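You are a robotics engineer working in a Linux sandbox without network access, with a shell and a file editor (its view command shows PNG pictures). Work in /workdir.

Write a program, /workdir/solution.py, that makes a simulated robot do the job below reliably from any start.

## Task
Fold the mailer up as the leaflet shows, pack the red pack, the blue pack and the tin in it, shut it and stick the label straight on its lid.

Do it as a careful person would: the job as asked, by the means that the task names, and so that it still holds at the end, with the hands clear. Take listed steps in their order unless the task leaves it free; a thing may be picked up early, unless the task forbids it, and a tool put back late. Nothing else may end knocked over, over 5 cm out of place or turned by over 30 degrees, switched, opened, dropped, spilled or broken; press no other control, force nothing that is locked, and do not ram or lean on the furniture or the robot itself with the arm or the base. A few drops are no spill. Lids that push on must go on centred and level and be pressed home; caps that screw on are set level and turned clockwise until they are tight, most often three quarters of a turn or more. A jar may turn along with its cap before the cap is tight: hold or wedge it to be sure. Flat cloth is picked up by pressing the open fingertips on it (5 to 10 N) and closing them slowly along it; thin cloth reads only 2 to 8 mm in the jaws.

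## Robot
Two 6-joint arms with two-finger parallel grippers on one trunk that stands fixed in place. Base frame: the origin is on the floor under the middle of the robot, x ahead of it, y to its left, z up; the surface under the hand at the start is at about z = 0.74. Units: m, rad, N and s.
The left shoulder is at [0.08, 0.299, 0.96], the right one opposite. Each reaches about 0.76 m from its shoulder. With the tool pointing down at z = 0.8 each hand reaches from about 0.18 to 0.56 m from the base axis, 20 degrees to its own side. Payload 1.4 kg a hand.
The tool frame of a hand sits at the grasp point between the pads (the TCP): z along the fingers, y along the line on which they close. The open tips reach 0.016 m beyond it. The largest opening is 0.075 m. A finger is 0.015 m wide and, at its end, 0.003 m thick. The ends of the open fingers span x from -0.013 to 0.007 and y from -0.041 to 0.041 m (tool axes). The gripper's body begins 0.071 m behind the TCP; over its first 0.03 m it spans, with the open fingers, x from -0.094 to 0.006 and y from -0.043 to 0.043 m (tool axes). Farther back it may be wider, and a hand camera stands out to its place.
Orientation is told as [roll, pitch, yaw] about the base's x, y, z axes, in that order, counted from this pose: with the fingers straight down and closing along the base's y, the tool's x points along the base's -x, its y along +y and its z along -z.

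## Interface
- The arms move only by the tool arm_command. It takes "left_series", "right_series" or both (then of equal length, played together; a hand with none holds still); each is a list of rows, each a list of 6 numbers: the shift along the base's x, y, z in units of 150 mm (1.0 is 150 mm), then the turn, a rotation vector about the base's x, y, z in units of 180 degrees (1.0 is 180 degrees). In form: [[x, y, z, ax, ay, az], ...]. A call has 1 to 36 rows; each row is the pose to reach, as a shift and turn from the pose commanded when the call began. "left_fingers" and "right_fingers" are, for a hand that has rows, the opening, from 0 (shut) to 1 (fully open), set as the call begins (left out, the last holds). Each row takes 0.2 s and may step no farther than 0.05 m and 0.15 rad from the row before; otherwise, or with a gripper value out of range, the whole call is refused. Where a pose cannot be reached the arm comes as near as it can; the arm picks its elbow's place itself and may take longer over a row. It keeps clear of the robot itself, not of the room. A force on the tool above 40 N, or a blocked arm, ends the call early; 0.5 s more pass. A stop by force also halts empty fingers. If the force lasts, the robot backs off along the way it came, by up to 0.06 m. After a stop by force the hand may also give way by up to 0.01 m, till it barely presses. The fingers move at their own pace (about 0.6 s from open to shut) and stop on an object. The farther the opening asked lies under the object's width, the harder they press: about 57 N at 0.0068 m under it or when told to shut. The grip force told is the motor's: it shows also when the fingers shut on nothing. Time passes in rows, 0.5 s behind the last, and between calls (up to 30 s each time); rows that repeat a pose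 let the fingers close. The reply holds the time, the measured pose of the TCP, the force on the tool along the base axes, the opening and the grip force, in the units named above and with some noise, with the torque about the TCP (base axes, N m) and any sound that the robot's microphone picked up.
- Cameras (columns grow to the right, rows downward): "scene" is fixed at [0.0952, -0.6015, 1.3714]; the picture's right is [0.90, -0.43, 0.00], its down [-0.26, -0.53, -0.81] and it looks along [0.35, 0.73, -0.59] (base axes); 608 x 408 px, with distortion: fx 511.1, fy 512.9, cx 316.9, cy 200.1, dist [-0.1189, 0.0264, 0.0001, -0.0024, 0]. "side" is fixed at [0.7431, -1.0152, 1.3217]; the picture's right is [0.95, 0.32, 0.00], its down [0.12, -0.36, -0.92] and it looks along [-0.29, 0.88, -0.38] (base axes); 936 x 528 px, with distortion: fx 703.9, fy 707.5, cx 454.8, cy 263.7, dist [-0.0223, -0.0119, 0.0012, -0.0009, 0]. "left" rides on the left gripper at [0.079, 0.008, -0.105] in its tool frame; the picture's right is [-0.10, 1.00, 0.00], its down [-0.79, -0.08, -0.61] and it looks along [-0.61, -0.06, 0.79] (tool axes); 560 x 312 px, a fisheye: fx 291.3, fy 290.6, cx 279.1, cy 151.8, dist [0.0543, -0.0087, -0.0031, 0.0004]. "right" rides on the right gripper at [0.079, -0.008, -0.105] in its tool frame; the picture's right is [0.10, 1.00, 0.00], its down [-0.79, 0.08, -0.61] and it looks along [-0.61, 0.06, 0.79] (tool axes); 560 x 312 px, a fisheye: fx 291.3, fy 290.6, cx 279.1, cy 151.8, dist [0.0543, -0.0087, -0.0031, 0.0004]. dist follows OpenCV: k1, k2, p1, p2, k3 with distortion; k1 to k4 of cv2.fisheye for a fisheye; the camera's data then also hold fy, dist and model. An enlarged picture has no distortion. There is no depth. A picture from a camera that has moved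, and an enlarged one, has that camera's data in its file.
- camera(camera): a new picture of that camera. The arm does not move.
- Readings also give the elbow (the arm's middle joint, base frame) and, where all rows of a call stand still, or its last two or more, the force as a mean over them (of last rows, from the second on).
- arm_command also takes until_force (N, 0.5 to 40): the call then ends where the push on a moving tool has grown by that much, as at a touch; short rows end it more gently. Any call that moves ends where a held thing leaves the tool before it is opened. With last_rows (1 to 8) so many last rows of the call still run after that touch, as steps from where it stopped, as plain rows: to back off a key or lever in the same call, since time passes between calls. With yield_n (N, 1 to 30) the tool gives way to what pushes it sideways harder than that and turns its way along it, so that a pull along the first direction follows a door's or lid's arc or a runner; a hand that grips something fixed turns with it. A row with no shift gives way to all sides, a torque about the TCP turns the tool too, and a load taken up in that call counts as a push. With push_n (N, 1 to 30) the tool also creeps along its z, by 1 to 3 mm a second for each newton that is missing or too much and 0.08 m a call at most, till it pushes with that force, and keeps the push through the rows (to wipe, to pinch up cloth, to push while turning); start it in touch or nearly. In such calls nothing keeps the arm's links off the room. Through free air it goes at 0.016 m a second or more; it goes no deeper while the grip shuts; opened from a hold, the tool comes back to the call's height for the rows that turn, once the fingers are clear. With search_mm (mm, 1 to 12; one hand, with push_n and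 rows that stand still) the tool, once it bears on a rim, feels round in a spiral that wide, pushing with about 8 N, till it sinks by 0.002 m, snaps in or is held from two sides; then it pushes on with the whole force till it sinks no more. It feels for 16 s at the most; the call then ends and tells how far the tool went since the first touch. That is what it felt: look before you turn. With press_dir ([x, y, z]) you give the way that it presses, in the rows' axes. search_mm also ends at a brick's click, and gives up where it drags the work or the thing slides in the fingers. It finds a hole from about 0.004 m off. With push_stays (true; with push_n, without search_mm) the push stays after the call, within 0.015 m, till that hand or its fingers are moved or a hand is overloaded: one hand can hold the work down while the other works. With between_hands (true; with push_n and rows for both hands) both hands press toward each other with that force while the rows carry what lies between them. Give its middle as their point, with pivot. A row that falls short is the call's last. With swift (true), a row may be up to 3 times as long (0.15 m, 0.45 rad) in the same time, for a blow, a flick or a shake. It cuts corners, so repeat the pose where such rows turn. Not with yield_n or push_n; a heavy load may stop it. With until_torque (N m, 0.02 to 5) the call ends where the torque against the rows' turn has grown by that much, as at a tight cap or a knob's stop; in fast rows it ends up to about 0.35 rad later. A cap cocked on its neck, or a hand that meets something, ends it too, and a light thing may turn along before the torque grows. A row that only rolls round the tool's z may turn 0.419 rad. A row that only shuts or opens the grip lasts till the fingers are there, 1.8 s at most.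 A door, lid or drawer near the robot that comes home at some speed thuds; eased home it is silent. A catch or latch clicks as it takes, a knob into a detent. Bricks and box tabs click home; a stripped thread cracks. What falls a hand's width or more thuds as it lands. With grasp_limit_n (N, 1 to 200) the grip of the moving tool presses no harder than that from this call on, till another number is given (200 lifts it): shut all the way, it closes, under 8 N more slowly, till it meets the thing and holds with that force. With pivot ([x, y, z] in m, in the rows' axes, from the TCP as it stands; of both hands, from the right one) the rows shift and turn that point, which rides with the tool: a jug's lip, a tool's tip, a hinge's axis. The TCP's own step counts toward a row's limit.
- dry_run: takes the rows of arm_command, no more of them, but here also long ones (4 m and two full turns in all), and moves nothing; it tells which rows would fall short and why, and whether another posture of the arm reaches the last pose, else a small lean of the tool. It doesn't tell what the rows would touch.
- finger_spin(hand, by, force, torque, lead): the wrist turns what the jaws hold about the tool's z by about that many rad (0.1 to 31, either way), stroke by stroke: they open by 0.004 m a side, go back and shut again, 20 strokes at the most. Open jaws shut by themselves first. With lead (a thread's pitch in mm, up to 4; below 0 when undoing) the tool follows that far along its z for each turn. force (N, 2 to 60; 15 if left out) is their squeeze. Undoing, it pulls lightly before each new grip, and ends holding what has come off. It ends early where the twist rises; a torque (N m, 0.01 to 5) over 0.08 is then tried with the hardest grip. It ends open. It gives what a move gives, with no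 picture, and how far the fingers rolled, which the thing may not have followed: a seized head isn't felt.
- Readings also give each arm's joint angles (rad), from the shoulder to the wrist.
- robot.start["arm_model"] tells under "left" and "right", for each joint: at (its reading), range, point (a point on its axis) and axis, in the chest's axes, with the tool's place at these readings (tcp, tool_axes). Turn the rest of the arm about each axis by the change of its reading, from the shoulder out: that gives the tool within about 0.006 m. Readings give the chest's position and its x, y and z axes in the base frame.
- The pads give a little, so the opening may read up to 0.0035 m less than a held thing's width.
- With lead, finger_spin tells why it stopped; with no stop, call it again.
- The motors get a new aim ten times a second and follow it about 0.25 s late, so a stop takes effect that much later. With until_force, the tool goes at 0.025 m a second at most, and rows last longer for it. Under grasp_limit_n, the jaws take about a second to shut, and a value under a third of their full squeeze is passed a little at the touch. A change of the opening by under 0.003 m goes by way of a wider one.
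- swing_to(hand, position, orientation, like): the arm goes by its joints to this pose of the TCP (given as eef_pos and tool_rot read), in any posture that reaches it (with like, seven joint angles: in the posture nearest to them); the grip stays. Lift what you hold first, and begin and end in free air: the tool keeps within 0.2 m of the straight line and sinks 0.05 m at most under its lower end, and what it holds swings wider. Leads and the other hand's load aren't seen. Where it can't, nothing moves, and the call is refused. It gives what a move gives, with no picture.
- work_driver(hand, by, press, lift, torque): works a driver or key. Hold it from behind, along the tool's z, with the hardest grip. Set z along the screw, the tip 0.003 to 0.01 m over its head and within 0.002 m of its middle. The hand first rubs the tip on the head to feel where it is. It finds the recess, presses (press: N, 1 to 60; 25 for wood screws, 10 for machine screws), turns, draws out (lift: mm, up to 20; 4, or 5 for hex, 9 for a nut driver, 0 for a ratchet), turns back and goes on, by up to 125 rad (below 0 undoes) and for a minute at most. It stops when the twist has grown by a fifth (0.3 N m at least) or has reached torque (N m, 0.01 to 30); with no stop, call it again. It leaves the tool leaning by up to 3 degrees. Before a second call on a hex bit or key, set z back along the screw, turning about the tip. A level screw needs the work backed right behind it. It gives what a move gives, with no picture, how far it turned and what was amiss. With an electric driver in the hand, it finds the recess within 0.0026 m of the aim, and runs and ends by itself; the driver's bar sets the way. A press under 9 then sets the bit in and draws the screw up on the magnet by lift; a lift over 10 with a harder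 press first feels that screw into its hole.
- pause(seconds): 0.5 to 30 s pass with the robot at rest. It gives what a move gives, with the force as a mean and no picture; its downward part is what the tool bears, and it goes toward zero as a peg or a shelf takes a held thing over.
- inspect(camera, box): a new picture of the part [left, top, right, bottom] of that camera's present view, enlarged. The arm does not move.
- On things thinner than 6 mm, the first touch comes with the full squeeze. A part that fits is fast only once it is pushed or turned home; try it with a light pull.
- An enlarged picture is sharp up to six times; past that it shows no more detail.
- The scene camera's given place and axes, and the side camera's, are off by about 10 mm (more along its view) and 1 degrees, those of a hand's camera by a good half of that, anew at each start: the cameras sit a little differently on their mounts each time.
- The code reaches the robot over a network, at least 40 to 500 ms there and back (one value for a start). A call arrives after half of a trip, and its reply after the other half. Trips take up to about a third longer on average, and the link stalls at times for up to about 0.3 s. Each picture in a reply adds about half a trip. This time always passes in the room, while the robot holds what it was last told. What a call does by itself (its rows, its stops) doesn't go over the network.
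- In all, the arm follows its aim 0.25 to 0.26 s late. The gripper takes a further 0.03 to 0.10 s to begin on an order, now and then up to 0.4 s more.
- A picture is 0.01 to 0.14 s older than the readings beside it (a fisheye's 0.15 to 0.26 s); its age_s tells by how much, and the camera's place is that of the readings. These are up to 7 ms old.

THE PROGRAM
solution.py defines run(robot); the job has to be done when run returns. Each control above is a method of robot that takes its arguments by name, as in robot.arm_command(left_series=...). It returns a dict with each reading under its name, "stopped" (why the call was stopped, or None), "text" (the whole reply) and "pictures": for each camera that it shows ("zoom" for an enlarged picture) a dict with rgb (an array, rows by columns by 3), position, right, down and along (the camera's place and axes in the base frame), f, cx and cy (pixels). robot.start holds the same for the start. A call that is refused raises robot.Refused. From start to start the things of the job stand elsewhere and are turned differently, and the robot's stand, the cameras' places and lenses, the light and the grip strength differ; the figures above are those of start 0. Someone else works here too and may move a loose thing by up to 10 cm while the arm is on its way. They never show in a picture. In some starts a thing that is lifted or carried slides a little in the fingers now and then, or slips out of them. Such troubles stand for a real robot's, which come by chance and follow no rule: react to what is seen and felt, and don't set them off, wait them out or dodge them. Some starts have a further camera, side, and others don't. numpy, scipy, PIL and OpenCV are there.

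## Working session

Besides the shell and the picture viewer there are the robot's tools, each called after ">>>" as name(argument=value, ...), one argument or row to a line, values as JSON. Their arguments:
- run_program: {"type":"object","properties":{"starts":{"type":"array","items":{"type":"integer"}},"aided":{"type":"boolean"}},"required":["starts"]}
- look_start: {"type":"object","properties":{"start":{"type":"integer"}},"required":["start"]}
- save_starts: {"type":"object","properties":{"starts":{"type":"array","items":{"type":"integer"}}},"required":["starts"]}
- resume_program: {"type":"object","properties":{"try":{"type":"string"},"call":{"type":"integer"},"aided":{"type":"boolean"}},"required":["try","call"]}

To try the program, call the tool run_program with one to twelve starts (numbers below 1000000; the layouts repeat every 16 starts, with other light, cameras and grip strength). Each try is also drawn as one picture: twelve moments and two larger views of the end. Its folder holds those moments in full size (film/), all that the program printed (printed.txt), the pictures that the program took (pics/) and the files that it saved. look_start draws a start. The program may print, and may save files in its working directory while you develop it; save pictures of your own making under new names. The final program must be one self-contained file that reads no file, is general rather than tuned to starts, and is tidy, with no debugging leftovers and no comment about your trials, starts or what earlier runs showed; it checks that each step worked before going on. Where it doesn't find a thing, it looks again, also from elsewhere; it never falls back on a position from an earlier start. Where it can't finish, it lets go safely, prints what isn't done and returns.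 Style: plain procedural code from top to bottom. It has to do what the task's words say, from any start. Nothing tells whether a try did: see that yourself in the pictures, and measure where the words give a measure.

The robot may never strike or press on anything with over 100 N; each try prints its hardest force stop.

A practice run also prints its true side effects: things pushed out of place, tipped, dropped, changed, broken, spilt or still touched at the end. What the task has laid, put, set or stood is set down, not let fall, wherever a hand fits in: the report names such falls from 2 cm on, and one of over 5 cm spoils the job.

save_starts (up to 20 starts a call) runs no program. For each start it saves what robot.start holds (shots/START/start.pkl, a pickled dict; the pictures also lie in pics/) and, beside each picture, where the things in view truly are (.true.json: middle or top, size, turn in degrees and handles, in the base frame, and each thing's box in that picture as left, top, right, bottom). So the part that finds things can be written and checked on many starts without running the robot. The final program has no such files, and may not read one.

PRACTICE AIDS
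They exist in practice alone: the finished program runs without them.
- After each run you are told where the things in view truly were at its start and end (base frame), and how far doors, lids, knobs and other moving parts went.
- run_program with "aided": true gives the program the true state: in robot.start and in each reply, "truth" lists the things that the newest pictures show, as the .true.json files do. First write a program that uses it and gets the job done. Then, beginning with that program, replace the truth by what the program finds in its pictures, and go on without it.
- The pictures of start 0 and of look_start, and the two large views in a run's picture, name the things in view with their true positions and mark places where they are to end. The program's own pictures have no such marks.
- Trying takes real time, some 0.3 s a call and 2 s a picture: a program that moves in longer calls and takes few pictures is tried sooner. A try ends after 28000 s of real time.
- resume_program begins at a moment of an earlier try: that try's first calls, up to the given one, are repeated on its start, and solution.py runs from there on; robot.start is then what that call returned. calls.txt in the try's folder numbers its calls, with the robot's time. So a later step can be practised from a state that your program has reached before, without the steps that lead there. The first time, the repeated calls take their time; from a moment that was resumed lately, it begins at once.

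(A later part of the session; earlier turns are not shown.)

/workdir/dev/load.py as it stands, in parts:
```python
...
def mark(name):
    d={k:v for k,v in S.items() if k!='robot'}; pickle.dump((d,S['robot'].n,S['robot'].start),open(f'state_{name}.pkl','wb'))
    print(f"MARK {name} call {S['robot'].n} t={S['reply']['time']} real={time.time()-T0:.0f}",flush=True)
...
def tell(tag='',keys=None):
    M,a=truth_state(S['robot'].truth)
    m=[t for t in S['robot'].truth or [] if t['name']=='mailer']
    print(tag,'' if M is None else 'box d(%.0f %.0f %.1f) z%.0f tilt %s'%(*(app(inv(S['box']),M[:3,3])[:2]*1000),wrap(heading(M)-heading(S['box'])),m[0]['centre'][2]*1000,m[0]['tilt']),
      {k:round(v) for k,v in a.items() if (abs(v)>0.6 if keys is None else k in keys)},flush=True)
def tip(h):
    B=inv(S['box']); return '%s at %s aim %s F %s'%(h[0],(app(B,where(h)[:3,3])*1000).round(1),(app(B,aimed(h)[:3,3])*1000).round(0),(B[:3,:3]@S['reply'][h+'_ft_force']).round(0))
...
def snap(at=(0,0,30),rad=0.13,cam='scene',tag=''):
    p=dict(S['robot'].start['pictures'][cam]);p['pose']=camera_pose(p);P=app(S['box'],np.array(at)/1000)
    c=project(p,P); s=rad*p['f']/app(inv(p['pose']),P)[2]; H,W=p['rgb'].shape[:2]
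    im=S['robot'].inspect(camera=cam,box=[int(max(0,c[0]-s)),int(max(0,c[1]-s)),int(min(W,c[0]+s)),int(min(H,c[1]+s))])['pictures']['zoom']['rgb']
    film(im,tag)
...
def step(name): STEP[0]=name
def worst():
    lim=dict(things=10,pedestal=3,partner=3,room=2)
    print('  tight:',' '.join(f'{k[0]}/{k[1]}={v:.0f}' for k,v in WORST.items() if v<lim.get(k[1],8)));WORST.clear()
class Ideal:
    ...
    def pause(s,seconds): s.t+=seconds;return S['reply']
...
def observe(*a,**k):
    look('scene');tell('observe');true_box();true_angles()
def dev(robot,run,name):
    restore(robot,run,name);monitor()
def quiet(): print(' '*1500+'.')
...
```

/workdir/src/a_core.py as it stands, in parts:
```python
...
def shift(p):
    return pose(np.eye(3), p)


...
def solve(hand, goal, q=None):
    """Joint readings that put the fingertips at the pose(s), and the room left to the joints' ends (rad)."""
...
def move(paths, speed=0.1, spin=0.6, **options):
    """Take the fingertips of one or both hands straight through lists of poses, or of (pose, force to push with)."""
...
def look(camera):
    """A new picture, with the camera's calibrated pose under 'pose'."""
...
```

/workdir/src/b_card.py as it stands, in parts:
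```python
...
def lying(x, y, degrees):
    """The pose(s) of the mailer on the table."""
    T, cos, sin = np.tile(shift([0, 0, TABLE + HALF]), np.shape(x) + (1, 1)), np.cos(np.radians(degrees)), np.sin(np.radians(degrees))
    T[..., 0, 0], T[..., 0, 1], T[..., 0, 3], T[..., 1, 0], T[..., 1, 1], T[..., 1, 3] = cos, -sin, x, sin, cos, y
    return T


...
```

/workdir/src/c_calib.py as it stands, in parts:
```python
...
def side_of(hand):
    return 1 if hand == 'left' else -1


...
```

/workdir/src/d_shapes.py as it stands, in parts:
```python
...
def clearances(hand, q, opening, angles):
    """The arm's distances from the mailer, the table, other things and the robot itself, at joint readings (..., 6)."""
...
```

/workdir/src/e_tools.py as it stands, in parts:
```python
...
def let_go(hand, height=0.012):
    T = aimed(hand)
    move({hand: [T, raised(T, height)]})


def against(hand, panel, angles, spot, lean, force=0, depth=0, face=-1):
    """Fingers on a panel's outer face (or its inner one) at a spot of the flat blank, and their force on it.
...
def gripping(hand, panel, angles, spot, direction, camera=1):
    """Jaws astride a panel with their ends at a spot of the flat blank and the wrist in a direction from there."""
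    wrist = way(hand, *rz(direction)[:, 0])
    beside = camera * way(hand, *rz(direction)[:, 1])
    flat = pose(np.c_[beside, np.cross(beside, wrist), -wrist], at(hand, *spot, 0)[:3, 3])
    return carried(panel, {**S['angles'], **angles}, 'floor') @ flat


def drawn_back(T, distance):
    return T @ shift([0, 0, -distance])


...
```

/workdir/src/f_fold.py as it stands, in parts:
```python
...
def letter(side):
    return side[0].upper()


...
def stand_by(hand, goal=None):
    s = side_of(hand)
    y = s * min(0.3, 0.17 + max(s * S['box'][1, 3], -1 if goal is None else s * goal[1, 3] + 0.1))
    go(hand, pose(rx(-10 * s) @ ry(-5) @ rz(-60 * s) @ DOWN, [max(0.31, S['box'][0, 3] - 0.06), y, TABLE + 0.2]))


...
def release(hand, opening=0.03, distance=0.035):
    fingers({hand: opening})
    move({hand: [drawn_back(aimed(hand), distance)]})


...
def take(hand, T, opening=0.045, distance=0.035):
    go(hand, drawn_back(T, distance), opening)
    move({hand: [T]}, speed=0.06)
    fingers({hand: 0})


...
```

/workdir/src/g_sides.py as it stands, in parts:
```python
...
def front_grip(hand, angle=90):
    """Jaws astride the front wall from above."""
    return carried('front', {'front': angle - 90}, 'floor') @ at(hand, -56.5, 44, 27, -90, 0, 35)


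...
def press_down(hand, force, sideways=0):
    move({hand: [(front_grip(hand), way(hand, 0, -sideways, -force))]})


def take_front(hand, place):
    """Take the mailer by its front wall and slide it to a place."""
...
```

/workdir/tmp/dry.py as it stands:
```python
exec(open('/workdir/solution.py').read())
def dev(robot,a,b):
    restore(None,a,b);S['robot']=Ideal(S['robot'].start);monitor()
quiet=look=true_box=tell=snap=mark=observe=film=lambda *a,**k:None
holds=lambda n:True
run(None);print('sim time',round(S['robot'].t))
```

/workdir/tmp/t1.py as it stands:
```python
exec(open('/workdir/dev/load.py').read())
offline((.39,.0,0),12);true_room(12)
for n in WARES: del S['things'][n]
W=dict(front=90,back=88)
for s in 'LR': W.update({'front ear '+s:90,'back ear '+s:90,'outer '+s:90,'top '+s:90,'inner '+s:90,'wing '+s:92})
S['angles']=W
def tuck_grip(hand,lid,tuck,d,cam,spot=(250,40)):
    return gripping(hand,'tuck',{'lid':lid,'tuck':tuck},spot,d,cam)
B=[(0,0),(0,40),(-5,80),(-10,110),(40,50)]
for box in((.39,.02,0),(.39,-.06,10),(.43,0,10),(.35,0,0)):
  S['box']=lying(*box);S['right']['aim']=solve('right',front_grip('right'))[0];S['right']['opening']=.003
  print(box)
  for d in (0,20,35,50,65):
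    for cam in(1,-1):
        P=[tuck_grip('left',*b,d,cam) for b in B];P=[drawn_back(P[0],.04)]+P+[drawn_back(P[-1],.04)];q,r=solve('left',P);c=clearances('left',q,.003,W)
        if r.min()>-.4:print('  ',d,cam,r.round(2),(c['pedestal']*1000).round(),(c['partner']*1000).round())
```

```bash
cd /workdir; cat >> tmp/t1.py <<'E'
B=[(0,0),(0,40),(-5,80),(-10,100),(-15,110)]
for box in((.39,.02,0),(.39,.02,-15),(.43,.1,-10),(.39,-.06,-15)):
  S['box']=lying(*box);S['right']['aim']=solve('right',front_grip('right'))[0]
  print(box)
  for d in (-20,0,20,35,50,65):
    for cam in(1,-1):
        P=[tuck_grip('left',*b,d,cam) for b in B];P=[drawn_back(P[0],.04)]+P+[drawn_back(P[-1],.04)];q,r=solve('left',P);c=clearances('left',q,.003,W)
        if r[:4].min()>-.1:print('  ',d,cam,r.round(2),(c['pedestal']*1000).round(),(c['partner']*1000).round(),np.degrees(q[[1,4]]).round().tolist())
E
python3 tmp/t1.py | tail -n +7
```

```text
(0.39, 0.02, 0)
   20 1 [ 0.01  0.2   1.02  0.5  -0.09 -0.27 -0.84] [293. 277. 191.  50.  -7.  -7. -41.] [ 77.  44.   5.   0. -24. -23. -18.] [[29.0, 42.0, 53.0, 77.0, 72.0, -60.0], [48.0, 39.0, 147.0, -93.0, 118.0, -88.0]]
   20 -1 [ 0.17  0.14  0.14  0.34 -0.21 -0.71 -1.44] [280. 263. 192.  49.   7.  10. -35.] [ 87.  78.  47.  30.  -4. -12.  39.] [[19.0, 33.0, 75.0, 68.0, 70.0, 110.0], [31.0, 38.0, 153.0, -100.0, 101.0, 91.0]]
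   35 1 [ 0.29  0.44  0.86  0.39 -0.19 -0.63 -1.3 ] [289. 273. 190.  44.  -4.  -2. -40.] [94. 67. 35. 24.  3. -6. 29.] [[23.0, 33.0, 70.0, 63.0, 57.0, -62.0], [39.0, 38.0, 152.0, -99.0, 94.0, -89.0]]
   35 -1 [ 0.26  0.19  0.22  0.34 -0.17 -0.3  -1.03] [264. 252. 177.  58.  32.  38.   1.] [95. 79. 73. 57. 34. 25. 63.] [[14.0, 30.0, 86.0, 56.0, 56.0, 107.0], [21.0, 39.0, 150.0, -98.0, 76.0, 91.0]]
   50 1 [ 0.49  0.67  0.76  0.29 -0.22 -0.63 -1.26] [278. 267. 176.  45.  10.  14. -20.] [103.  78.  63.  49.  28.  24.  59.] [[18.0, 28.0, 84.0, 50.0, 43.0, -63.0], [29.0, 39.0, 153.0, -100.0, 69.0, -89.0]]
   50 -1 [ 0.33  0.21  0.26  0.33 -0.07 -0.17 -0.29] [251. 244. 168.  81.  69.  76.  49.] [103.  79.  73.  71.  67.  61.  88.] [[10.0, 31.0, 95.0, 44.0, 41.0, 106.0], [13.0, 41.0, 143.0, -92.0, 53.0, 91.0]]
   65 1 [ 0.42  0.45  0.63  0.23 -0.17 -0.26 -0.72] [265. 259. 161.  58.  38.  43.  24.] [109.  80.  73.  67.  56.  53.  90.] [[13.0, 26.0, 95.0, 34.0, 28.0, -60.0], [19.0, 39.0, 149.0, -97.0, 44.0, -89.0]]
   65 -1 [ 0.37  0.16  0.25  0.35  0.06 -0.02 -0.1 ] [241. 239. 166. 115. 113. 121. 103.] [110.  80.  74.  72.  76.  83.  99.] [[8.0, 34.0, 103.0, 29.0, 26.0, 109.0], [9.0, 44.0, 132.0, -85.0, 34.0, 91.0]]
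(0.39, 0.02, -15)
   20 -1 [-0.09  0.11  0.39  0.45 -0.11 -0.26 -0.88] [304. 291. 214.  75.  42.  47.  12.] [ 87.  81.  28.  29.  -4. -12.  18.] [[20.0, 46.0, 52.0, 81.0, 70.0, 95.0], [23.0, 39.0, 147.0, -94.0, 78.0, 90.0]]
   35 -1 [ 0.04  0.22  0.48  0.48 -0.02 -0.15 -0.27] [305. 290. 219. 100.  78.  85.  58.] [95. 82. 61. 57. 34. 25. 59.] [[16.0, 46.0, 61.0, 75.0, 55.0, 91.0], [16.0, 41.0, 140.0, -89.0, 56.0, 90.0]]
   50 1 [-0.01  0.21  0.6   0.44 -0.1  -0.24 -0.66] [305. 290. 205.  77.  47.  53.  33.] [102.  80.  46.  48.  28.  24.  55.] [[19.0, 45.0, 57.0, 76.0, 40.0, -83.0], [22.0, 39.0, 146.0, -94.0, 47.0, -90.0]]
   50 -1 [ 0.09  0.29  0.57  0.52  0.11 -0.01 -0.1 ] [298. 284. 227. 135. 122. 130. 112.] [103.  83.  75.  71.  67.  61.  88.] [[12.0, 48.0, 66.0, 72.0, 40.0, 86.0], [11.0, 44.0, 130.0, -82.0, 36.0, 90.0]]
   65 1 [-0.06  0.23  0.4   0.4   0.01 -0.12 -0.2 ] [302. 287. 213. 105.  85.  92.  83.] [109.  83.  71.  67.  56.  53.  90.] [[15.0, 46.0, 62.0, 75.0, 25.0, -90.0], [15.0, 41.0, 139.0, -88.0, 25.0, -90.0]]
   65 -1 [0.03 0.29 0.35 0.31 0.26 0.14 0.07] [290. 278. 239. 166. 158. 165. 159.] [109.  84.  75.  72.  76.  83.  99.] [[10.0, 53.0, 67.0, 72.0, 26.0, 79.0], [10.0, 49.0, 117.0, -73.0, 20.0, 89.0]]
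(0.43, 0.1, -10)
(0.39, -0.06, -15)
   35 -1 [ 0.06  0.25  0.3   0.42  0.07 -0.04 -0.17] [305. 290. 215. 103.  84.  90.  63.] [94. 79. 70. 57. 34. 25. 59.] [[25.0, 52.0, 49.0, 74.0, 55.0, 102.0], [28.0, 43.0, 133.0, -84.0, 68.0, 90.0]]
   50 1 [ 0.09  0.3   0.79  0.46  0.02 -0.1  -0.22] [305. 290. 205.  81.  55.  60.  41.] [101.  77.  55.  49.  28.  24.  55.] [[28.0, 51.0, 45.0, 71.0, 41.0, -70.0], [34.0, 41.0, 137.0, -87.0, 59.0, -89.0]]
   50 -1 [ 0.26  0.31  0.34  0.43  0.18  0.08 -0.02] [298. 284. 217. 136. 127. 134. 115.] [102.  80.  73.  71.  67.  61.  88.] [[21.0, 51.0, 61.0, 62.0, 40.0, 100.0], [23.0, 46.0, 123.0, -78.0, 48.0, 90.0]]
   65 1 [ 0.31  0.42  0.54  0.45  0.08 -0.01 -0.09] [302. 287. 204. 106.  91.  98.  88.] [108.  80.  71.  67.  56.  53.  90.] [[24.0, 47.0, 61.0, 55.0, 26.0, -69.0], [27.0, 43.0, 131.0, -83.0, 37.0, -89.0]]
   65 -1 [0.4  0.3  0.34 0.44 0.31 0.23 0.16] [287. 274. 222. 166. 158. 165. 159.] [108.  80.  73.  72.  76.  83.  99.] [[20.0, 52.0, 70.0, 50.0, 25.0, 101.0], [20.0, 51.0, 111.0, -70.0, 30.0, 90.0]]
```

```bash
cd /workdir; cat > src/i_shut.py <<'E'
# ---------------------------------------------------------------- shutting the lid

WING_LEANS = {-15: (45, 10, 32), 30: (45, 2, 24), 60: (45, -6, 16), 90: (45, -14, 8), 120: (45, -22, 8), 155: (45, -36, 8)}


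def wing_path(hand):
    wing = 'wing ' + letter(hand)
    return [against(hand, wing, {wing: a}, (163, 120), lean, np.interp(a, [-15, 30, 90, 160], [0, 2.8, 1.6, 2.3]))
            for a, lean in WING_LEANS.items()]


def fold_wing(hand):
    step('wing')  #DEV
    path = wing_path(hand)
    go(hand, shift(way(hand, 0, 0.035, 0)) @ path[0][0], 0)
    for p in path[:-1]: move({hand: [p]}, speed=0.08, spin=0.8);tell('  wing ' + tip(hand), ['back', 'lid', 'wing ' + letter(hand)])  #DEV
    move({hand: path[-1:]}, speed=0.08, spin=0.8, wait=12)
    tell('  wing ' + tip(hand), ['back', 'lid', 'wing ' + letter(hand)])  #DEV
    move({hand: [path[-2][0], path[-3][0], shift(way(hand, -0.035, 0, 0)) @ path[-3][0]]}, spin=0.9)
    S['angles']['wing ' + letter(hand)] = 90


def tuck_grip(lid, tuck):
    return gripping('left', 'tuck', {'lid': lid, 'tuck': tuck}, (252, 48), 65, -1)


def crease_lid():
    """Pinch the tuck flap, and bend first its crease and then the lid's."""
    step('crease')  #DEV
    take('left', tuck_grip(S['angles']['lid'], 0))
    for b in ((0, 40), (0, 80), (-5, 105)):
        move({'left': [tuck_grip(*b)]}, spin=0.8)
        tell('  crease ' + tip('left'), ['back', 'lid', 'tuck'])  #DEV
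    move({'left': [tuck_grip(20, 75), tuck_grip(45, 50)]}, wait=3)
    tell('  crease ' + tip('left'), ['back', 'lid', 'tuck', 'wing L', 'wing R'])  #DEV
    S['angles'].update(lid=28, tuck=55)
    move({'left': [tuck_grip(28, 55)]})
    release('left', 0.04, 0.05)


def tuck_path():
    return [against('left', 'tuck', {'lid': lid, 'tuck': tuck}, (251, 12), (-25, -30, 20), force)
            for lid, tuck, force in ((22, 50, 0), (42, 65, 0.5), (50, 90, 1.5), (54, 118, 2.5), (70, 116, 2.5))]


def lid_press(angle, force=0):
    return against('right', 'lid', {'lid': angle}, (198, 30), (-45, 0, 25), force)


def tuck_in():
    step('tuck')  #DEV
    backing = against('right', 'back', {}, (98, 55), (0, 15, 30))[0]
    go('right', shift(way('right', 0.015, 0, 0.005)) @ backing, 0)
    move({'right': [backing]})
    path = tuck_path()
    go('left', path[0][0], 0)
    for p in path[1:]:
        move({'left': [p]}, speed=0.06)
        look('scene');tell('  tuck ' + tip('left'), ['back', 'lid', 'tuck', 'wing L', 'wing R'])  #DEV
    snap()  #DEV
    S['angles'].update(lid=70, tuck=112)
    move({'right': [shift(way('right', 0.01, 0, 0.04)) @ backing, lid_press(58)[0], lid_press(72)[0]]})
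    tell('  on lid ' + tip('right'), ['back', 'lid', 'tuck', 'wing L', 'wing R'])  #DEV
    move({'left': [shift(way('left', -0.03, 0.01, 0.02)) @ path[-1][0]]})
    look('scene');tell('  left off ' + tip('right'), ['back', 'lid', 'tuck', 'wing L', 'wing R']);snap()  #DEV
    move({'right': [lid_press(90, 1), lid_press(90, 6)]}, speed=0.04, wait=10)
    look('scene');tell('  pressed ' + tip('right'), ['front', 'back', 'lid', 'tuck', 'wing L', 'wing R']);snap()  #DEV
    S['angles'].update(lid=90, tuck=90)
    let_go('right', 0.04)
E
cat > solution.py <<'E'
LIMIT=1800
exec(open('/workdir/dev/load.py').read())
def run(robot):
    dev(robot,'057_start12','packed')
    try:
        take_front('left',np.array([.39,.04,-5]));press_down('left',12);observe();fold_wing('right');stand_by('right');press_down('left',0);release('left',.03,.05);stand_by('left');observe();snap((0,0,80),.18)
        take_front('right',np.array([.39,-.03,-5]));press_down('right',12);observe();fold_wing('left');observe();snap((0,0,80),.18)
        crease_lid();stand_by('left');press_down('right',0);release('right',.03,.05);stand_by('right');observe();snap((0,0,80),.18);mark('creased')
        tuck_in();stand_by('right');stand_by('left');observe();snap();S['reply']=S['robot'].pause(seconds=5);observe();mark('shut')
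    except Trouble as e: print('TROUBLE',STEP,e);snap()
    worst();quiet()
E
python3 tmp/dry.py | cut -c1-300
```

```text
TROUBLE ['crease'] the left hand cannot reach [0.35 0.02 0.88]
  tight: crease l/room=0
sim time 73
```

```bash
cd /workdir; sed -i 's/np.array(\[.39,-.03,-5\])/np.array([.39,-.04,-12])/' solution.py; sed -i 's/tuck_grip(20, 75), tuck_grip(45, 50)/tuck_grip(20, 70), tuck_grip(45, 42)/' src/i_shut.py; python3 tmp/dry.py | cut -c1-300
```

```text
TROUBLE ['wing'] the left hand cannot reach [0.5  0.09 0.85]
  tight: 
sim time 44
```

```bash
cd /workdir; sed -i "s/np.array(\[.39,-.04,-12\])/np.array([.39,-.04,4])/; s/        crease_lid();/        carry('right',[front_grip('right')]*2,np.array([.39,-.04,-12]));press_down('right',8);observe();crease_lid();/" solution.py; python3 tmp/dry.py | cut -c1-300
```

```text
  tight: crease l/room=0 tuck r/partner=-14 tuck r/feeder=-3
sim time 127
```

```bash
cd /workdir; python3 - <<'E'
import re
s=open('src/i_shut.py').read()
s=s.replace("(251, 12), (-25, -30, 20)","(251, 20), (-10, -30, 25)").replace("(198, 30), (-45, 0, 25)","(195, 38), (0, 0, 25)").replace("(98, 55), (0, 15, 30)","(98, 55), (0, 5, 25)")
open('src/i_shut.py','w').write(s)
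E
sed -i "s/np.array(\[.39,-.04,-12\])/np.array([.39,-.01,-12])/" solution.py;python3 tmp/dry.py | cut -c1-300
```

```text
   go left 3 -3
  tight: crease l/room=0 tuck l/pedestal=2
sim time 130
```

>>> resume_program(
  try="057_start12",
  call=275,
  aided=true,
)

```text
start 12: the program ran to its end; ended at 689 s after 48 calls; force stops 0; side effects: mailer front is still touched; mailer flap is still touched; picture: runs/058_start12/film.png
truly, at the start (base frame, m): mailer middle [0.352, 0.043, 0.741], turned -74.0 degrees; red pack middle [0.355, 0.411, 0.751], turned -101.0 degrees; mailer inside top [0.356, 0.044, 0.743], turned -74.0 degrees; blue pack middle [0.44, 0.308, 0.751], turned 23.0 degrees; tin middle [0.558, 0.309, 0.75], turned 139.0 degrees; label middle [0.511, -0.24, 0.815], turned -55.0 degrees; mailer right front ear middle [0.304, -0.093, 0.741], turned to -0.0 degrees (shut 90.0, open 0.0); mailer front wall middle [0.27, 0.02, 0.741], turned to 0.0 degrees (shut 90.0, open 0.0); mailer right outer wall middle [0.387, -0.077, 0.741], turned to -0.0 degrees (shut 90.0, open 0.0); mailer right wall top middle [0.396, -0.108, 0.741], turned to 0.0 degrees (shut 90.0, open 0.0); mailer right inner wall middle [0.404, -0.139, 0.741], turned to 0.0 degrees (shut 90.0, open 0.0); mailer left inner wall middle [0.3, 0.225, 0.741], turned to 0.0 degrees (shut 90.0, open 0.0); mailer left wall top middle [0.309, 0.194, 0.741], turned to 0.0 degrees (shut 90.0, open 0.0); mailer left front ear middle [0.239, 0.133, 0.741], turned to -0.0 degrees (shut 90.0, open 0.0); mailer left outer wall middle [0.318, 0.163, 0.741], turned to -0.0 degrees (shut 90.0, open 0.0); mailer right back ear middle [0.465, -0.046, 0.741], turned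 to 0.0 degrees (shut 90.0, open 0.0)
truly, at the end (base frame, m): mailer middle [0.384, -0.002, 0.741], turned -100.0 degrees; red pack middle [0.378, -0.045, 0.754], turned 168.0 degrees; mailer inside top [0.388, -0.002, 0.743], turned -100.0 degrees; blue pack middle [0.406, 0.052, 0.754], turned -6.0 degrees; tin middle [0.404, 0.004, 0.753], turned 123.0 degrees; label middle [0.511, -0.24, 0.815], turned -55.0 degrees; mailer right front ear middle [0.337, -0.087, 0.769], turned to 89.5 degrees (shut 90.0, open 0.0); mailer front wall middle [0.329, 0.008, 0.77], turned to 91.0 degrees (shut 90.0, open 0.0); mailer tuck flap middle [0.404, -0.005, 0.913], turned to 75.2 degrees (shut 90.0, open 0.0); mailer right inner wall middle [0.368, -0.089, 0.772], turned to 98.8 degrees (shut 90.0, open 0.0); mailer right wall top middle [0.367, -0.093, 0.8], turned to 80.4 degrees (shut 90.0, open 0.0); mailer right outer wall middle [0.367, -0.096, 0.771], turned to 89.6 degrees (shut 90.0, open 0.0); mailer left lid wing middle [0.441, 0.092, 0.854], turned to 31.7 degrees (shut 90.0, open 0.0); mailer lid middle [0.433, -0.011, 0.854], turned to 3.5 degrees (shut 90.0, open 0.0); mailer right back ear middle [0.398, -0.098, 0.769], turned to 89.5 degrees (shut 90.0, open 0.0); mailer left wall top middle [0.4, 0.089, 0.8], turned to 81.3 degrees (shut 90.0, open 0.0)
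truly, parts that move: mailer right front ear turns from 90 (shut) to 0 (open) degrees: -0 at the start, -2 to 163.7 on the way, 89.5 at the end; mailer front wall turns from 90 (shut) to 0 (open) degrees: 0 at the start, 0 to 91.2 on the way, 91 at the end; mailer right outer wall turns from 90 (shut) to 0 (open) degrees: -0 at the start, -0 to 90 on the way, 89.6 at the end; mailer right wall top turns from 90 (shut) to 0 (open) degrees: 0 at the start, 0 to 98.3 on the way, 80.4 at the end; mailer right inner wall turns from 90 (shut) to 0 (open) degrees: 0 at the start, 0 to 109 on the way, 98.8 at the end; mailer left inner wall turns from 90 (shut) to 0 (open) degrees: 0 at the start, 0 to 109.3 on the way, 97.9 at the end; mailer left wall top turns from 90 (shut) to 0 (open) degrees: 0 at the start, 0 to 98.6 on the way, 81.3 at the end; mailer left front ear turns from 90 (shut) to 0 (open) degrees: -0 at the start, -0 to 90.4 on the way, 89.5 at the end
}
  wing l at [ 40.6  99.5 108.1] aim [ 20.  71. 106.] F [3. 8. 1.] box d(-3 0 1.6) z742 tilt 1 {'wing L': 50, 'back': 92}
  wing l at [ 60.1  93.9 113.1] aim [ 35.  54. 106.] F [4. 7. 0.] box d(-0 -6 -0.4) z742 tilt 0 {'lid': 6, 'wing L': 53, 'back': 92}
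observe box d(-2 -5 0.7) z742 tilt 0 {'front': 91, 'front ear L': 90, 'outer L': 90, 'top L': 81, 'inner L': 98, 'wing L': 32, 'front ear R': 90, 'outer R': 90, 'top R': 80, 'inner R': 99, 'back': 92}
observe box d(-8 7 2.0) z742 tilt 0 {'front': 91, 'front ear L': 90, 'top L': 81, 'inner L': 98, 'wing L': 32, 'front ear R': 90, 'back ear R': 90, 'outer R': 90, 'top R': 80, 'inner R': 99, 'back': 92}
  crease l at [ 29.8  48.  187.5] aim [ 33.  48. 188.] F [0. 3. 1.] box d(-2 3 0.6) z741 tilt 0 {'back': 91, 'lid': 3, 'tuck': 35}
  crease l at [ 20.3  48.4 172.3] aim [ 24.  48. 171.] F [-0.  0.  4.] box d(-2 3 0.6) z741 tilt 0 {'lid': 3, 'tuck': 75, 'back': 91}
TROUBLE ['crease'] the left hand cannot reach [0.43 0.04 0.9 ]
  tight: 
                                                                                                                                                                                                                                                                                                                                                                                                                                                                                                                                                                                                                                                                                                                                                                                                                                                                                                                                                                                                                                                                                                                                                                                                                                                                                                                                                                                                                                                                                                                                                            .
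```

```bash
cd /workdir; ./log 40
```

```text
 carried l at [-59.7 44.2 25.9] aim [-56 44 27] F [2 -1 0] box d(-6 -1 1.0) z742 {front:91 back:87  wing L:1 feR:90}
observe box d(-6 0 1.0) z742 {front:90 back:87  wing L:1 feR:90}
 wing r at [77.3 -117.8 103.8] aim [77 -117 106] F [-3 -1 1] box d(-3 3 0.7) z742 {wing R:0 back:87}
 wing r at [50.5 -112.1 107.9] aim [50 -119 107] F [5 -0 0] box d(-3 2 0.0) z742 tilt 1 {wing R:7 back:91}
 wing r at [43.8 -105.9 109.9] aim [35 -109 108] F [4 -2 1] box d(-4 2 -0.4) z742 tilt 1 {wing R:20 back:92}
 wing r at [38.5 -100.5 109.9] aim [26 -92 108] F [3 -4 2] box d(-3 2 -0.4) z742 {wing R:46 back:92}
 wing r at [48.3 -99.4 111.1] aim [28 -71 108] F [4 -7 2] box d(-3 5 0.6) z742 {wing R:48 back:91}
 wing r at [72.6 -97 117.6] aim [43 -54 107] F [4 -9 3] box d(-1 11 2.6) z742 {lid:5 wing R:42 back:91}
observe box d(-8 2 1.0) {tuck:-1 feL:90 outer L:90 top L:81 wing L:1 feR:90 outer R:90 top R:80 inner R:99 wing R:37 back:92 front:91}
 carried r at [-59.7 -36.1 30.7] aim [-57 -44 27] F [1 3 2] box d(-7 15 1.0) z745 tilt 2 {front:91 back:91 feL:90  wing R:37}
observe box d(-6 13 1.0) z744 tilt 1 {front:91 back:91 feL:90  wing R:37}
 wing l at [70.1 117.7 106.6] aim [69 117 107] F [-3 1 -1] box d(-1 2 1.3) z743 tilt 1 {wing L:1 back:92}
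 wing l at [43.7 112.8 105 ] aim [42 119 106] F [4 0 0] box d(-3 2 2.2) z743 tilt 1 {wing L:9 back:92}
 wing l at [38.7 106.4 107.7] aim [27 108 106] F [5 2 1] box d(-3 2 2.5) z743 tilt 1 {wing L:20 back:92}
 wing l at [31.8 100.1 106.7] aim [18 91 105] F [3 4 0] box d(-3 2 2.6) z743 tilt 1 {wing L:46 back:92}
 wing l at [40.6 99.5 108.1] aim [20 71 106] F [3 8 1] box d(-3 0 1.6) z742 tilt 1 {wing L:50 back:92}
 wing l at [60.1 93.9 113.1] aim [35 54 106] F [4 7 0] box d(-0 -6 -0.4) z742 {lid:6 wing L:53 back:92}
observe box d(-2 -5 0.7) z742 {front:91 feL:90 outer L:90 top L:81 inner L:98 wing L:32 feR:90 outer R:90 top R:80 inner R:99 back:92}
observe box d(-8 7 2.0) z742 {front:91 feL:90 top L:81 inner L:98 wing L:32  back:92}
 crease l at [29.8 48 187.5] aim [33 48 188] F [0 3 1] box d(-2 3 0.6) {back:91 lid:3 tuck:35}
 crease l at [20.3 48.4 172.3] aim [24 48 171] F [-0 0 4] box d(-2 3 0.6) {lid:3 tuck:75 back:91}
TROUBLE [crease] the left hand cannot reach [0.43 0.04 0.9 ]
 tight:
03:10
```

View /workdir/tmp/film0.jpg

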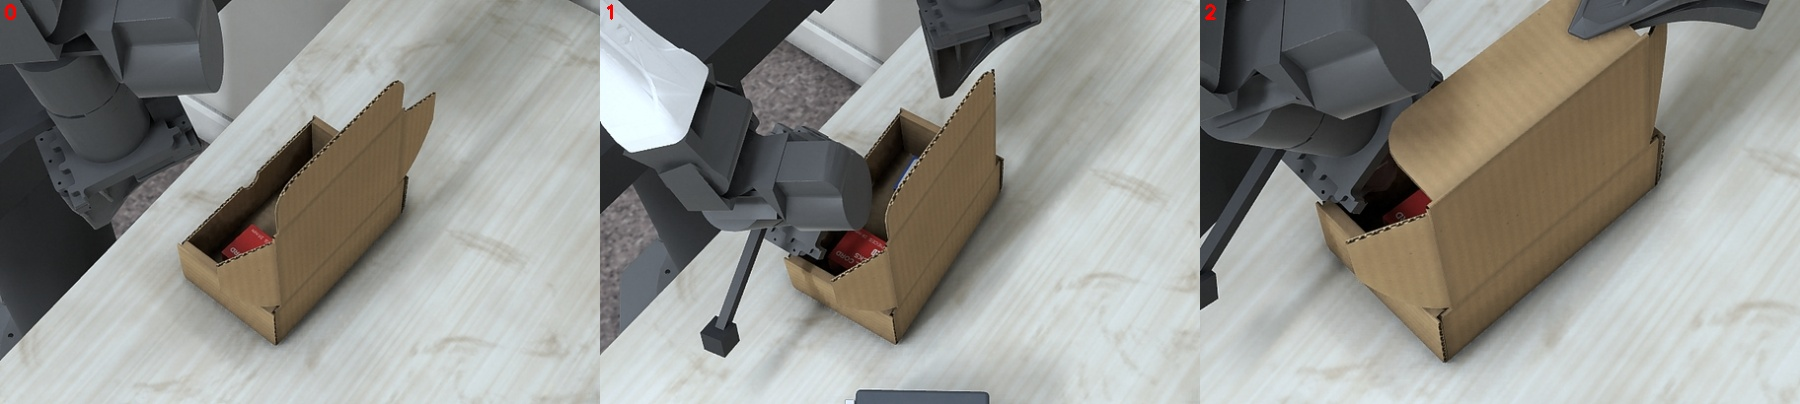

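```bash
cd /workdir; ls runs/058*/pics | tail -30; python3 - <<'E'
import cv2,glob,numpy as np
f=sorted(glob.glob('runs/058*/pics/*zoom*.png')+glob.glob('runs/058*/pics/*zoom*.jpg'))[-3:]
o=[]
for x in f:
    im=cv2.imread(x);print(im.shape);h,w=im.shape[:2];o.append(im)
a=o[0];h,w=a.shape[:2];a=cv2.resize(a[int(h*.55):int(h*.9),int(w*.33):int(w*.56)],(800,800),interpolation=cv2.INTER_CUBIC)
b=o[2];h,w=b.shape[:2];b=cv2.resize(b[int(h*.5):int(h*.92),int(w*.22):int(w*.5)],(800,800),interpolation=cv2.INTER_CUBIC)
cv2.imwrite('tmp/a.jpg',np.hstack([a,b]))
E
```

```text
327_zoom.json
327_zoom.png
334_scene.json
334_scene.png
348_scene.json
348_scene.png
349_zoom.json
349_zoom.png
356_scene.json
356_scene.png
365_scene.json
365_scene.png
366_zoom.json
366_zoom.png
369_scene.json
369_scene.png
375_zoom.json
375_zoom.png
(410, 608, 3)
(410, 608, 3)
(410, 608, 3)
```

View /workdir/tmp/a.jpg

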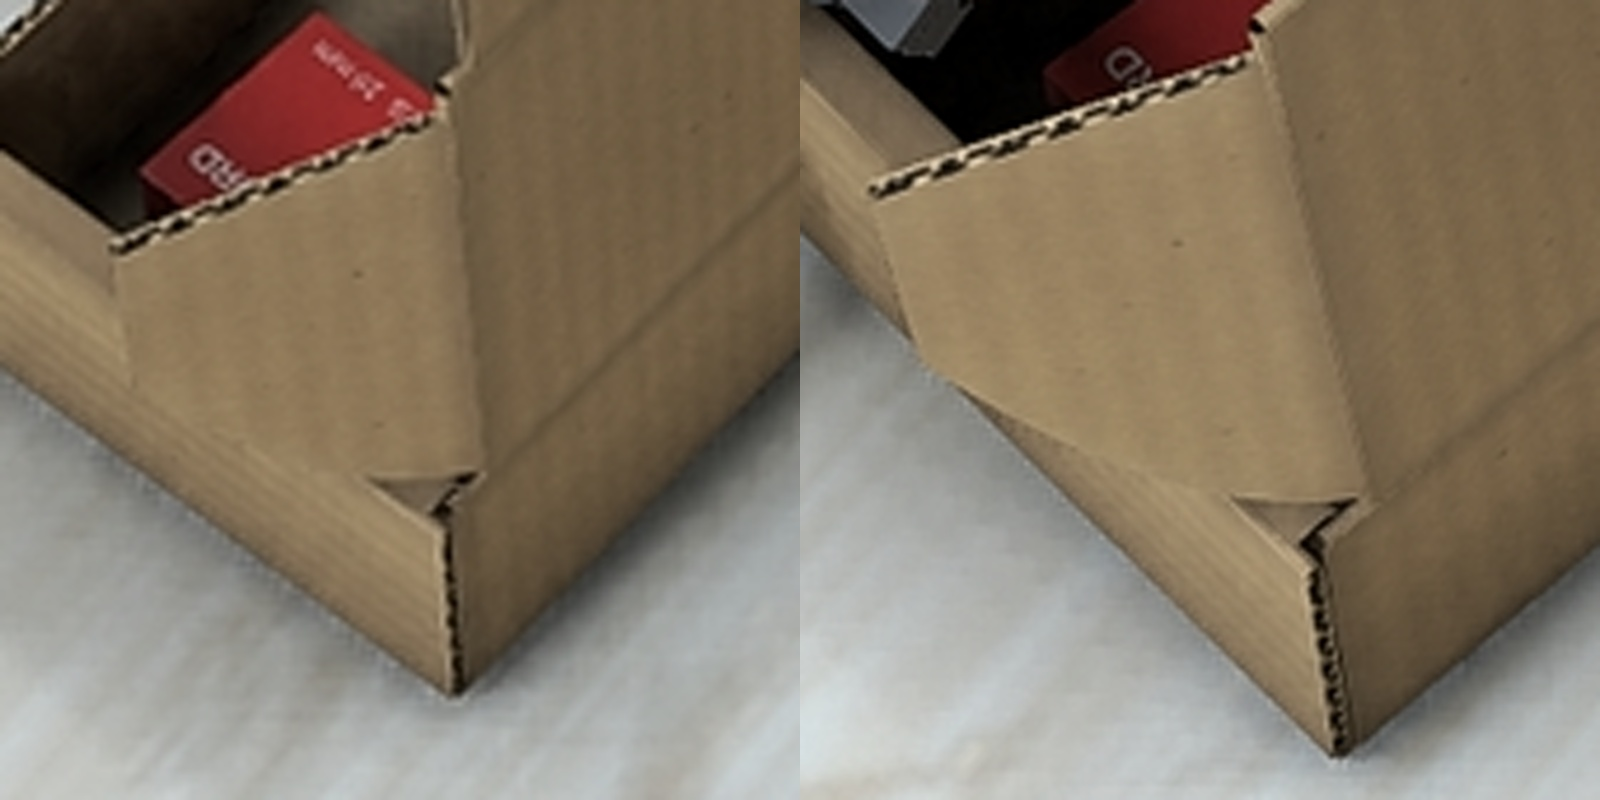

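```bash
cd /workdir; python3 - <<'E'
s=open('src/i_shut.py').read()
s=s.replace("{-15: (45, 10, 32), 30: (45, 2, 24), 60: (45, -6, 16), 90: (45, -14, 8), 120: (45, -22, 8), 155: (45, -36, 8)}","{-15: (45, 8, 32), 30: (45, -2, 28), 60: (45, -12, 26), 90: (45, -22, 22), 120: (45, -32, 18), 155: (45, -40, 10)}")
s=s.replace("(163, 120), lean, np.interp(a, [-15, 30, 90, 160], [0, 2.8, 1.6, 2.3])","(166, 124), lean, np.interp(a, [-15, 30, 90, 160], [0, 3.6, 2.2, 2.6])")
s=s.replace("tell('  wing ' + tip(hand), ['back', 'lid', 'wing ' + letter(hand)])  #DEV\n    move({hand: path[-1:]}","tell('  wing ' + tip(hand)+str(S['reply'][hand+'_wrist_torque']), ['back', 'lid', 'wing ' + letter(hand)]);snap((40,side_of(hand)*60,130),.13,'side' if hand=='right' and 'side' in S['robot'].start['pictures'] else 'scene')  #DEV\n    move({hand: path[-1:]}")
s=s.replace("(-5, 105)","(-8, 100)").replace("tuck_grip(20, 70), tuck_grip(45, 42)","tuck_grip(15, 65), tuck_grip(42, 40)").replace("48), 65, -1","48), 68, -1").replace("lid=28, tuck=55","lid=26, tuck=52").replace("tuck_grip(28, 55)","tuck_grip(26, 52)")
open('src/i_shut.py','w').write(s)
E
sed -i "s/np.array(\[.39,-.01,-12\])/np.array([.40,-.04,-15])/" solution.py;python3 tmp/dry.py | cut -c1-300
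```

```text
   go left 3 -2
  tight: wing r/partner=-3 wing l/partner=-3 tuck r/feeder=7
sim time 131
```

>>> resume_program(
  try="057_start12",
  call=275,
  aided=true,
)

```text
start 12: the program ran to its end; ended at 763 s after 94 calls; force stops 0; side effects: none; picture: runs/059_start12/film.png
truly, at the start (base frame, m): mailer middle [0.352, 0.043, 0.741], turned -74.0 degrees; red pack middle [0.355, 0.411, 0.751], turned -101.0 degrees; mailer inside top [0.356, 0.044, 0.743], turned -74.0 degrees; blue pack middle [0.44, 0.308, 0.751], turned 23.0 degrees; tin middle [0.558, 0.309, 0.75], turned 139.0 degrees; label middle [0.511, -0.24, 0.815], turned -55.0 degrees; mailer right front ear middle [0.304, -0.093, 0.741], turned to -0.0 degrees (shut 90.0, open 0.0); mailer front wall middle [0.27, 0.02, 0.741], turned to 0.0 degrees (shut 90.0, open 0.0); mailer right outer wall middle [0.387, -0.077, 0.741], turned to -0.0 degrees (shut 90.0, open 0.0); mailer right wall top middle [0.396, -0.108, 0.741], turned to 0.0 degrees (shut 90.0, open 0.0); mailer right inner wall middle [0.404, -0.139, 0.741], turned to 0.0 degrees (shut 90.0, open 0.0); mailer left inner wall middle [0.3, 0.225, 0.741], turned to 0.0 degrees (shut 90.0, open 0.0); mailer left wall top middle [0.309, 0.194, 0.741], turned to 0.0 degrees (shut 90.0, open 0.0); mailer left front ear middle [0.239, 0.133, 0.741], turned to -0.0 degrees (shut 90.0, open 0.0); mailer left outer wall middle [0.318, 0.163, 0.741], turned to -0.0 degrees (shut 90.0, open 0.0); mailer right back ear middle [0.465, -0.046, 0.741], turned to 0.0 degrees (shut 90.0, open 0.0)
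truly, at the end (base frame, m): mailer middle [0.352, 0.014, 0.741], turned -134.0 degrees; red pack middle [0.325, -0.025, 0.754], turned 136.0 degrees; mailer inside top [0.355, 0.012, 0.743], turned -134.0 degrees; blue pack middle [0.399, 0.047, 0.754], turned -45.0 degrees; tin middle [0.373, 0.002, 0.753], turned 92.0 degrees; label middle [0.511, -0.24, 0.815], turned -55.0 degrees; mailer tuck flap middle [0.372, -0.005, 0.929], turned to 32.1 degrees (shut 90.0, open 0.0); mailer right lid wing middle [0.307, -0.076, 0.853], turned to 57.2 degrees (shut 90.0, open 0.0); mailer left lid wing middle [0.434, 0.058, 0.853], turned to 78.3 degrees (shut 90.0, open 0.0); mailer left wall top middle [0.417, 0.081, 0.8], turned to 81.3 degrees (shut 90.0, open 0.0); mailer lid middle [0.387, -0.02, 0.854], turned to 4.6 degrees (shut 90.0, open 0.0); mailer front wall middle [0.311, 0.054, 0.77], turned to 88.4 degrees (shut 90.0, open 0.0); mailer left inner wall middle [0.414, 0.078, 0.772], turned to 97.9 degrees (shut 90.0, open 0.0); mailer left outer wall middle [0.419, 0.083, 0.771], turned to 89.6 degrees (shut 90.0, open 0.0); mailer right wall top middle [0.287, -0.052, 0.8], turned to 85.8 degrees (shut 90.0, open 0.0); mailer left back ear middle [0.439, 0.059, 0.769], turned to 89.5 degrees (shut 90.0, open 0.0)
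truly, parts that move: mailer right front ear turns from 90 (shut) to 0 (open) degrees: -0 at the start, -0 to -0 on the way, -0 at the end; mailer front wall turns from 90 (shut) to 0 (open) degrees: 0 at the start, 0 to 91.1 on the way, 88.4 at the end; mailer right outer wall turns from 90 (shut) to 0 (open) degrees: -0 at the start, -0 to 89.6 on the way, 89.5 at the end; mailer right wall top turns from 90 (shut) to 0 (open) degrees: 0 at the start, 0 to 85.8 on the way, 85.8 at the end; mailer right inner wall turns from 90 (shut) to 0 (open) degrees: 0 at the start, 0 to 98.8 on the way, 93.5 at the end; mailer left inner wall turns from 90 (shut) to 0 (open) degrees: 0 at the start, 0 to 98 on the way, 97.9 at the end; mailer left wall top turns from 90 (shut) to 0 (open) degrees: 0 at the start, 0 to 81.3 on the way, 81.3 at the end; mailer left front ear turns from 90 (shut) to 0 (open) degrees: -0 at the start, -0 to -0 on the way, -0 at the end
k': 91, 'lid': 4, 'wing L': 78, 'wing R': 57}
  on lid r at [-17.  -39.4  83.1] aim [-21. -38.  85.] F [1. 1. 1.] box d(-54 26 -29.1) z742 tilt 0 {'back': 91, 'lid': 0, 'wing L': 78, 'wing R': 57}
  left off r at [-17.5 -39.3  82.8] aim [-21. -38.  85.] F [0. 1. 0.] box d(-54 26 -29.1) z741 tilt 0 {'back': 91, 'lid': 4, 'tuck': 32, 'wing L': 78, 'wing R': 57}
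  pressed r at [-34.  -52.8  35.7] aim [-26. -38.  58.] F [-1. -1.  0.] box d(-60 31 -31.1) z741 tilt 0 {'front': 88, 'back': 91, 'lid': 7, 'tuck': 32, 'wing L': 78, 'wing R': 57}
observe box d(-60 32 -31.1) z741 tilt 0 {'front': 88, 'lid': 5, 'tuck': 32, 'back ear L': 90, 'outer L': 90, 'top L': 81, 'inner L': 98, 'wing L': 78, 'top R': 86, 'wing R': 57, 'back': 92}
observe box d(-3 1 0.6) z741 tilt 0 {'front': 88, 'lid': 5, 'tuck': 32, 'back ear L': 90, 'outer L': 90, 'top L': 81, 'inner L': 98, 'wing L': 78, 'top R': 86, 'wing R': 57, 'back': 92}
MARK shut call 369 t=762.1 real=275
  tight: wing r/partner=-1 wing l/partner=1
                                                                                                                                                                                                                                                                                                                                                                                                                                                                                                                                                                                                                                                                                                                                                                                                                                                                                                                                                                                                                                                                                                                                                                                                                                                                                                                                                                                                                                                                                                                                                            .
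```

```bash
cd /workdir; ./log 45
```

```text
 carried l at [-59.7 43.6 26.5] aim [-56 44 27] F [2 -2 -1] box d(-6 -1 1.1) z742 {front:91 back:87 outer L:90 top L:81 inner L:98 wing L:1 outer R:90 top R:80 inner R:99}
observe box d(-7 -1 0.8) z742 {front:91 back:87 outer L:90 top L:81 inner L:98 wing L:1 outer R:90 top R:80 inner R:99}
 wing r at [77.6 -121 107.2] aim [79 -121 108] F [-2 -0 0][-0.05 0.01 0.04] box d(-3 3 0.4) z742 {back:87 wing R:0}
 wing r at [45.5 -114 112.3] aim [49 -122 110] F [5 -1 -1][0.05 -0.02 0.01] box d(-3 2 -0.3) z742 tilt 1 {lid:6 wing R:10 back:92}
 wing r at [39.7 -107.8 114.6] aim [31 -110 111] F [5 -3 1][-0.01 0.06 0.08] box d(-3 2 -0.3) z742 tilt 1 {lid:6 wing R:26 back:92}
 wing r at [36.7 -100.3 115.2] aim [22 -91 111] F [4 -3 1][-0.04 0.02 0.01] box d(-3 2 -0.3) z742 tilt 1 {lid:6 wing R:46 back:92}
 wing r at [39.3 -89.2 113.4] aim [25 -69 111] F [2 -5 2][-0.02 0.07 0.01] box d(-2 6 0.9) z742 {lid:6 wing R:81 back:91}
 wing r at [51.8 -80.1 107.3] aim [41 -50 110] F [-2 -6 0] box d(1 9 3.0) {lid:-2 wing R:108 back:92}
observe box d(-3 2 1.5) {lid:1 outer L:90 top L:81 inner L:98 wing L:1 outer R:90 top R:80 inner R:99 wing R:59 back:91}
 carried r at [-58.4 -39.7 29.4] aim [-57 -44 27] F [2 2 4] box d(-4 9 0.8) z742 {front:91 back:91 lid:1 outer L:90 top L:81 inner L:98 outer R:90 top R:80 inner R:99 wing R:59}
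observe box d(-5 9 1.1) z742 tilt 1 {front:91 back:91 lid:1 outer L:90 top L:81 inner L:98 outer R:90 top R:80 inner R:99 wing R:59}
 wing l at [71.2 120.6 109.2] aim [70 121 110] F [-2 0 0][0.06 -0.02 0.0] box d(-1 3 0.6) z742 tilt 1 {back:91 wing L:1}
 wing l at [42.1 116.4 109 ] aim [40 122 109] F [4 1 0][0.03 -0.01 -0.01] box d(-2 3 1.5) z743 tilt 1 {back:91 wing L:13}
 wing l at [31.1 107.7 110.2] aim [23 110 108] F [4 2 -0][0.06 -0.02 0.01] box d(-2 3 1.5) z743 tilt 1 {lid:6 wing L:38 back:93}
 wing l at [32 98.4 113.3] aim [14 91 108] F [3 3 1][0.03 -0.04 -0.01] box d(-2 3 1.5) z743 tilt 1 {lid:6 wing L:52 back:93}
 wing l at [31.9 86.5 112 ] aim [16 69 108] F [2 4 0][0.1 0.05 0.01] box d(-2 0 0.3) z742 tilt 1 {lid:6 wing L:90 back:92}
 wing l at [35.4 60.6 105.6] aim [33 50 109] F [-3 3 -0] box d(-1 0 -0.3) {lid:-3 wing L:140 back:91}
observe box d(-1 0 -0.3) z742 {front:90 back:91 outer L:90 top L:81 inner L:98 wing L:78 outer R:90 top R:80 inner R:99 wing R:59}
observe box d(-5 9 1.8) z742 {front:90 back:91 outer L:90 top L:81 inner L:98 wing L:78 outer R:90 top R:80 inner R:99 wing R:59}
 crease l at [30.7 47.4 186.6] aim [34 48 188] F [1 1 1] box d(-2 3 0.9) {back:91 lid:4 tuck:33}
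 crease l at [22.4 47.1 172.2] aim [25 48 171] F [-1 2 2] box d(-2 2 0.9) {back:91 lid:4 tuck:74}
 crease l at [31.9 46.2 167.3] aim [40 48 165] F [-7 0 6] box d(8 0 -1.1) z742 {back:91 lid:5 tuck:84}
 crease l at [-23.8 51.5 166.5] aim [-48 48 141] F [6 1 10] box d(0 9 4.9) z746 tilt 4 {back:91 lid:19 tuck:62 wing L:78 wing R:58}
observe box d(2 7 1.5) {lid:4 tuck:38 outer L:90 top L:81 inner L:98 wing L:78 outer R:90 top R:86 inner R:94 wing R:57 back:91}
MARK creased call 343 t=716.1 real=221
 tuck l at [-47.1 20 130.7] aim [-47 20 132] F [4 -1 -1] box d(-3 3 0.9) {back:91 lid:4 tuck:38 wing L:78 wing R:57}
 tuck l at [-49 22.9 105.3] aim [-51 20 108] F [-0 1 1] box d(-3 3 0.9) {back:91 lid:4 tuck:38 wing L:78 wing R:57}
 tuck l at [-36.2 23.8 95.4] aim [-44 20 94] F [-3 0 0] box d(-3 3 0.9) {back:91 lid:4 tuck:38 wing L:78 wing R:57}
 tuck l at [-38 21.1 73.6] aim [-52 20 65] F [1 -0 1] box d(-3 3 0.9) {back:91 lid:4 wing L:78 wing R:57}
 on lid r at [-17 -39.4 83.1] aim [-21 -38 85] F [1 1 1] box d(-54 26 -29.1) z742 {back:91 lid:0 wing L:78 wing R:57}
 left off r at [-17.5 -39.3 82.8] aim [-21 -38 85] F [0 1 0] box d(-54 26 -29.1) {back:91 lid:4 tuck:32 wing L:78 wing R:57}
 pressed r at [-34 -52.8 35.7] aim [-26 -38 58] F [-1 -1 0] box d(-60 31 -31.1) {front:88 back:91 lid:7 tuck:32 wing L:78 wing R:57}
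observe box d(-60 32 -31.1) {front:88 lid:5 tuck:32 beL:90 outer L:90 top L:81 inner L:98 wing L:78 top R:86 wing R:57 back:92}
observe box d(-3 1 0.6) {front:88 lid:5 tuck:32 beL:90 outer L:90 top L:81 inner L:98 wing L:78 top R:86 wing R:57 back:92}
MARK shut call 369 t=762.1 real=275
 tight:wing r/partner=-1 wing l/partner=1
03:16
```

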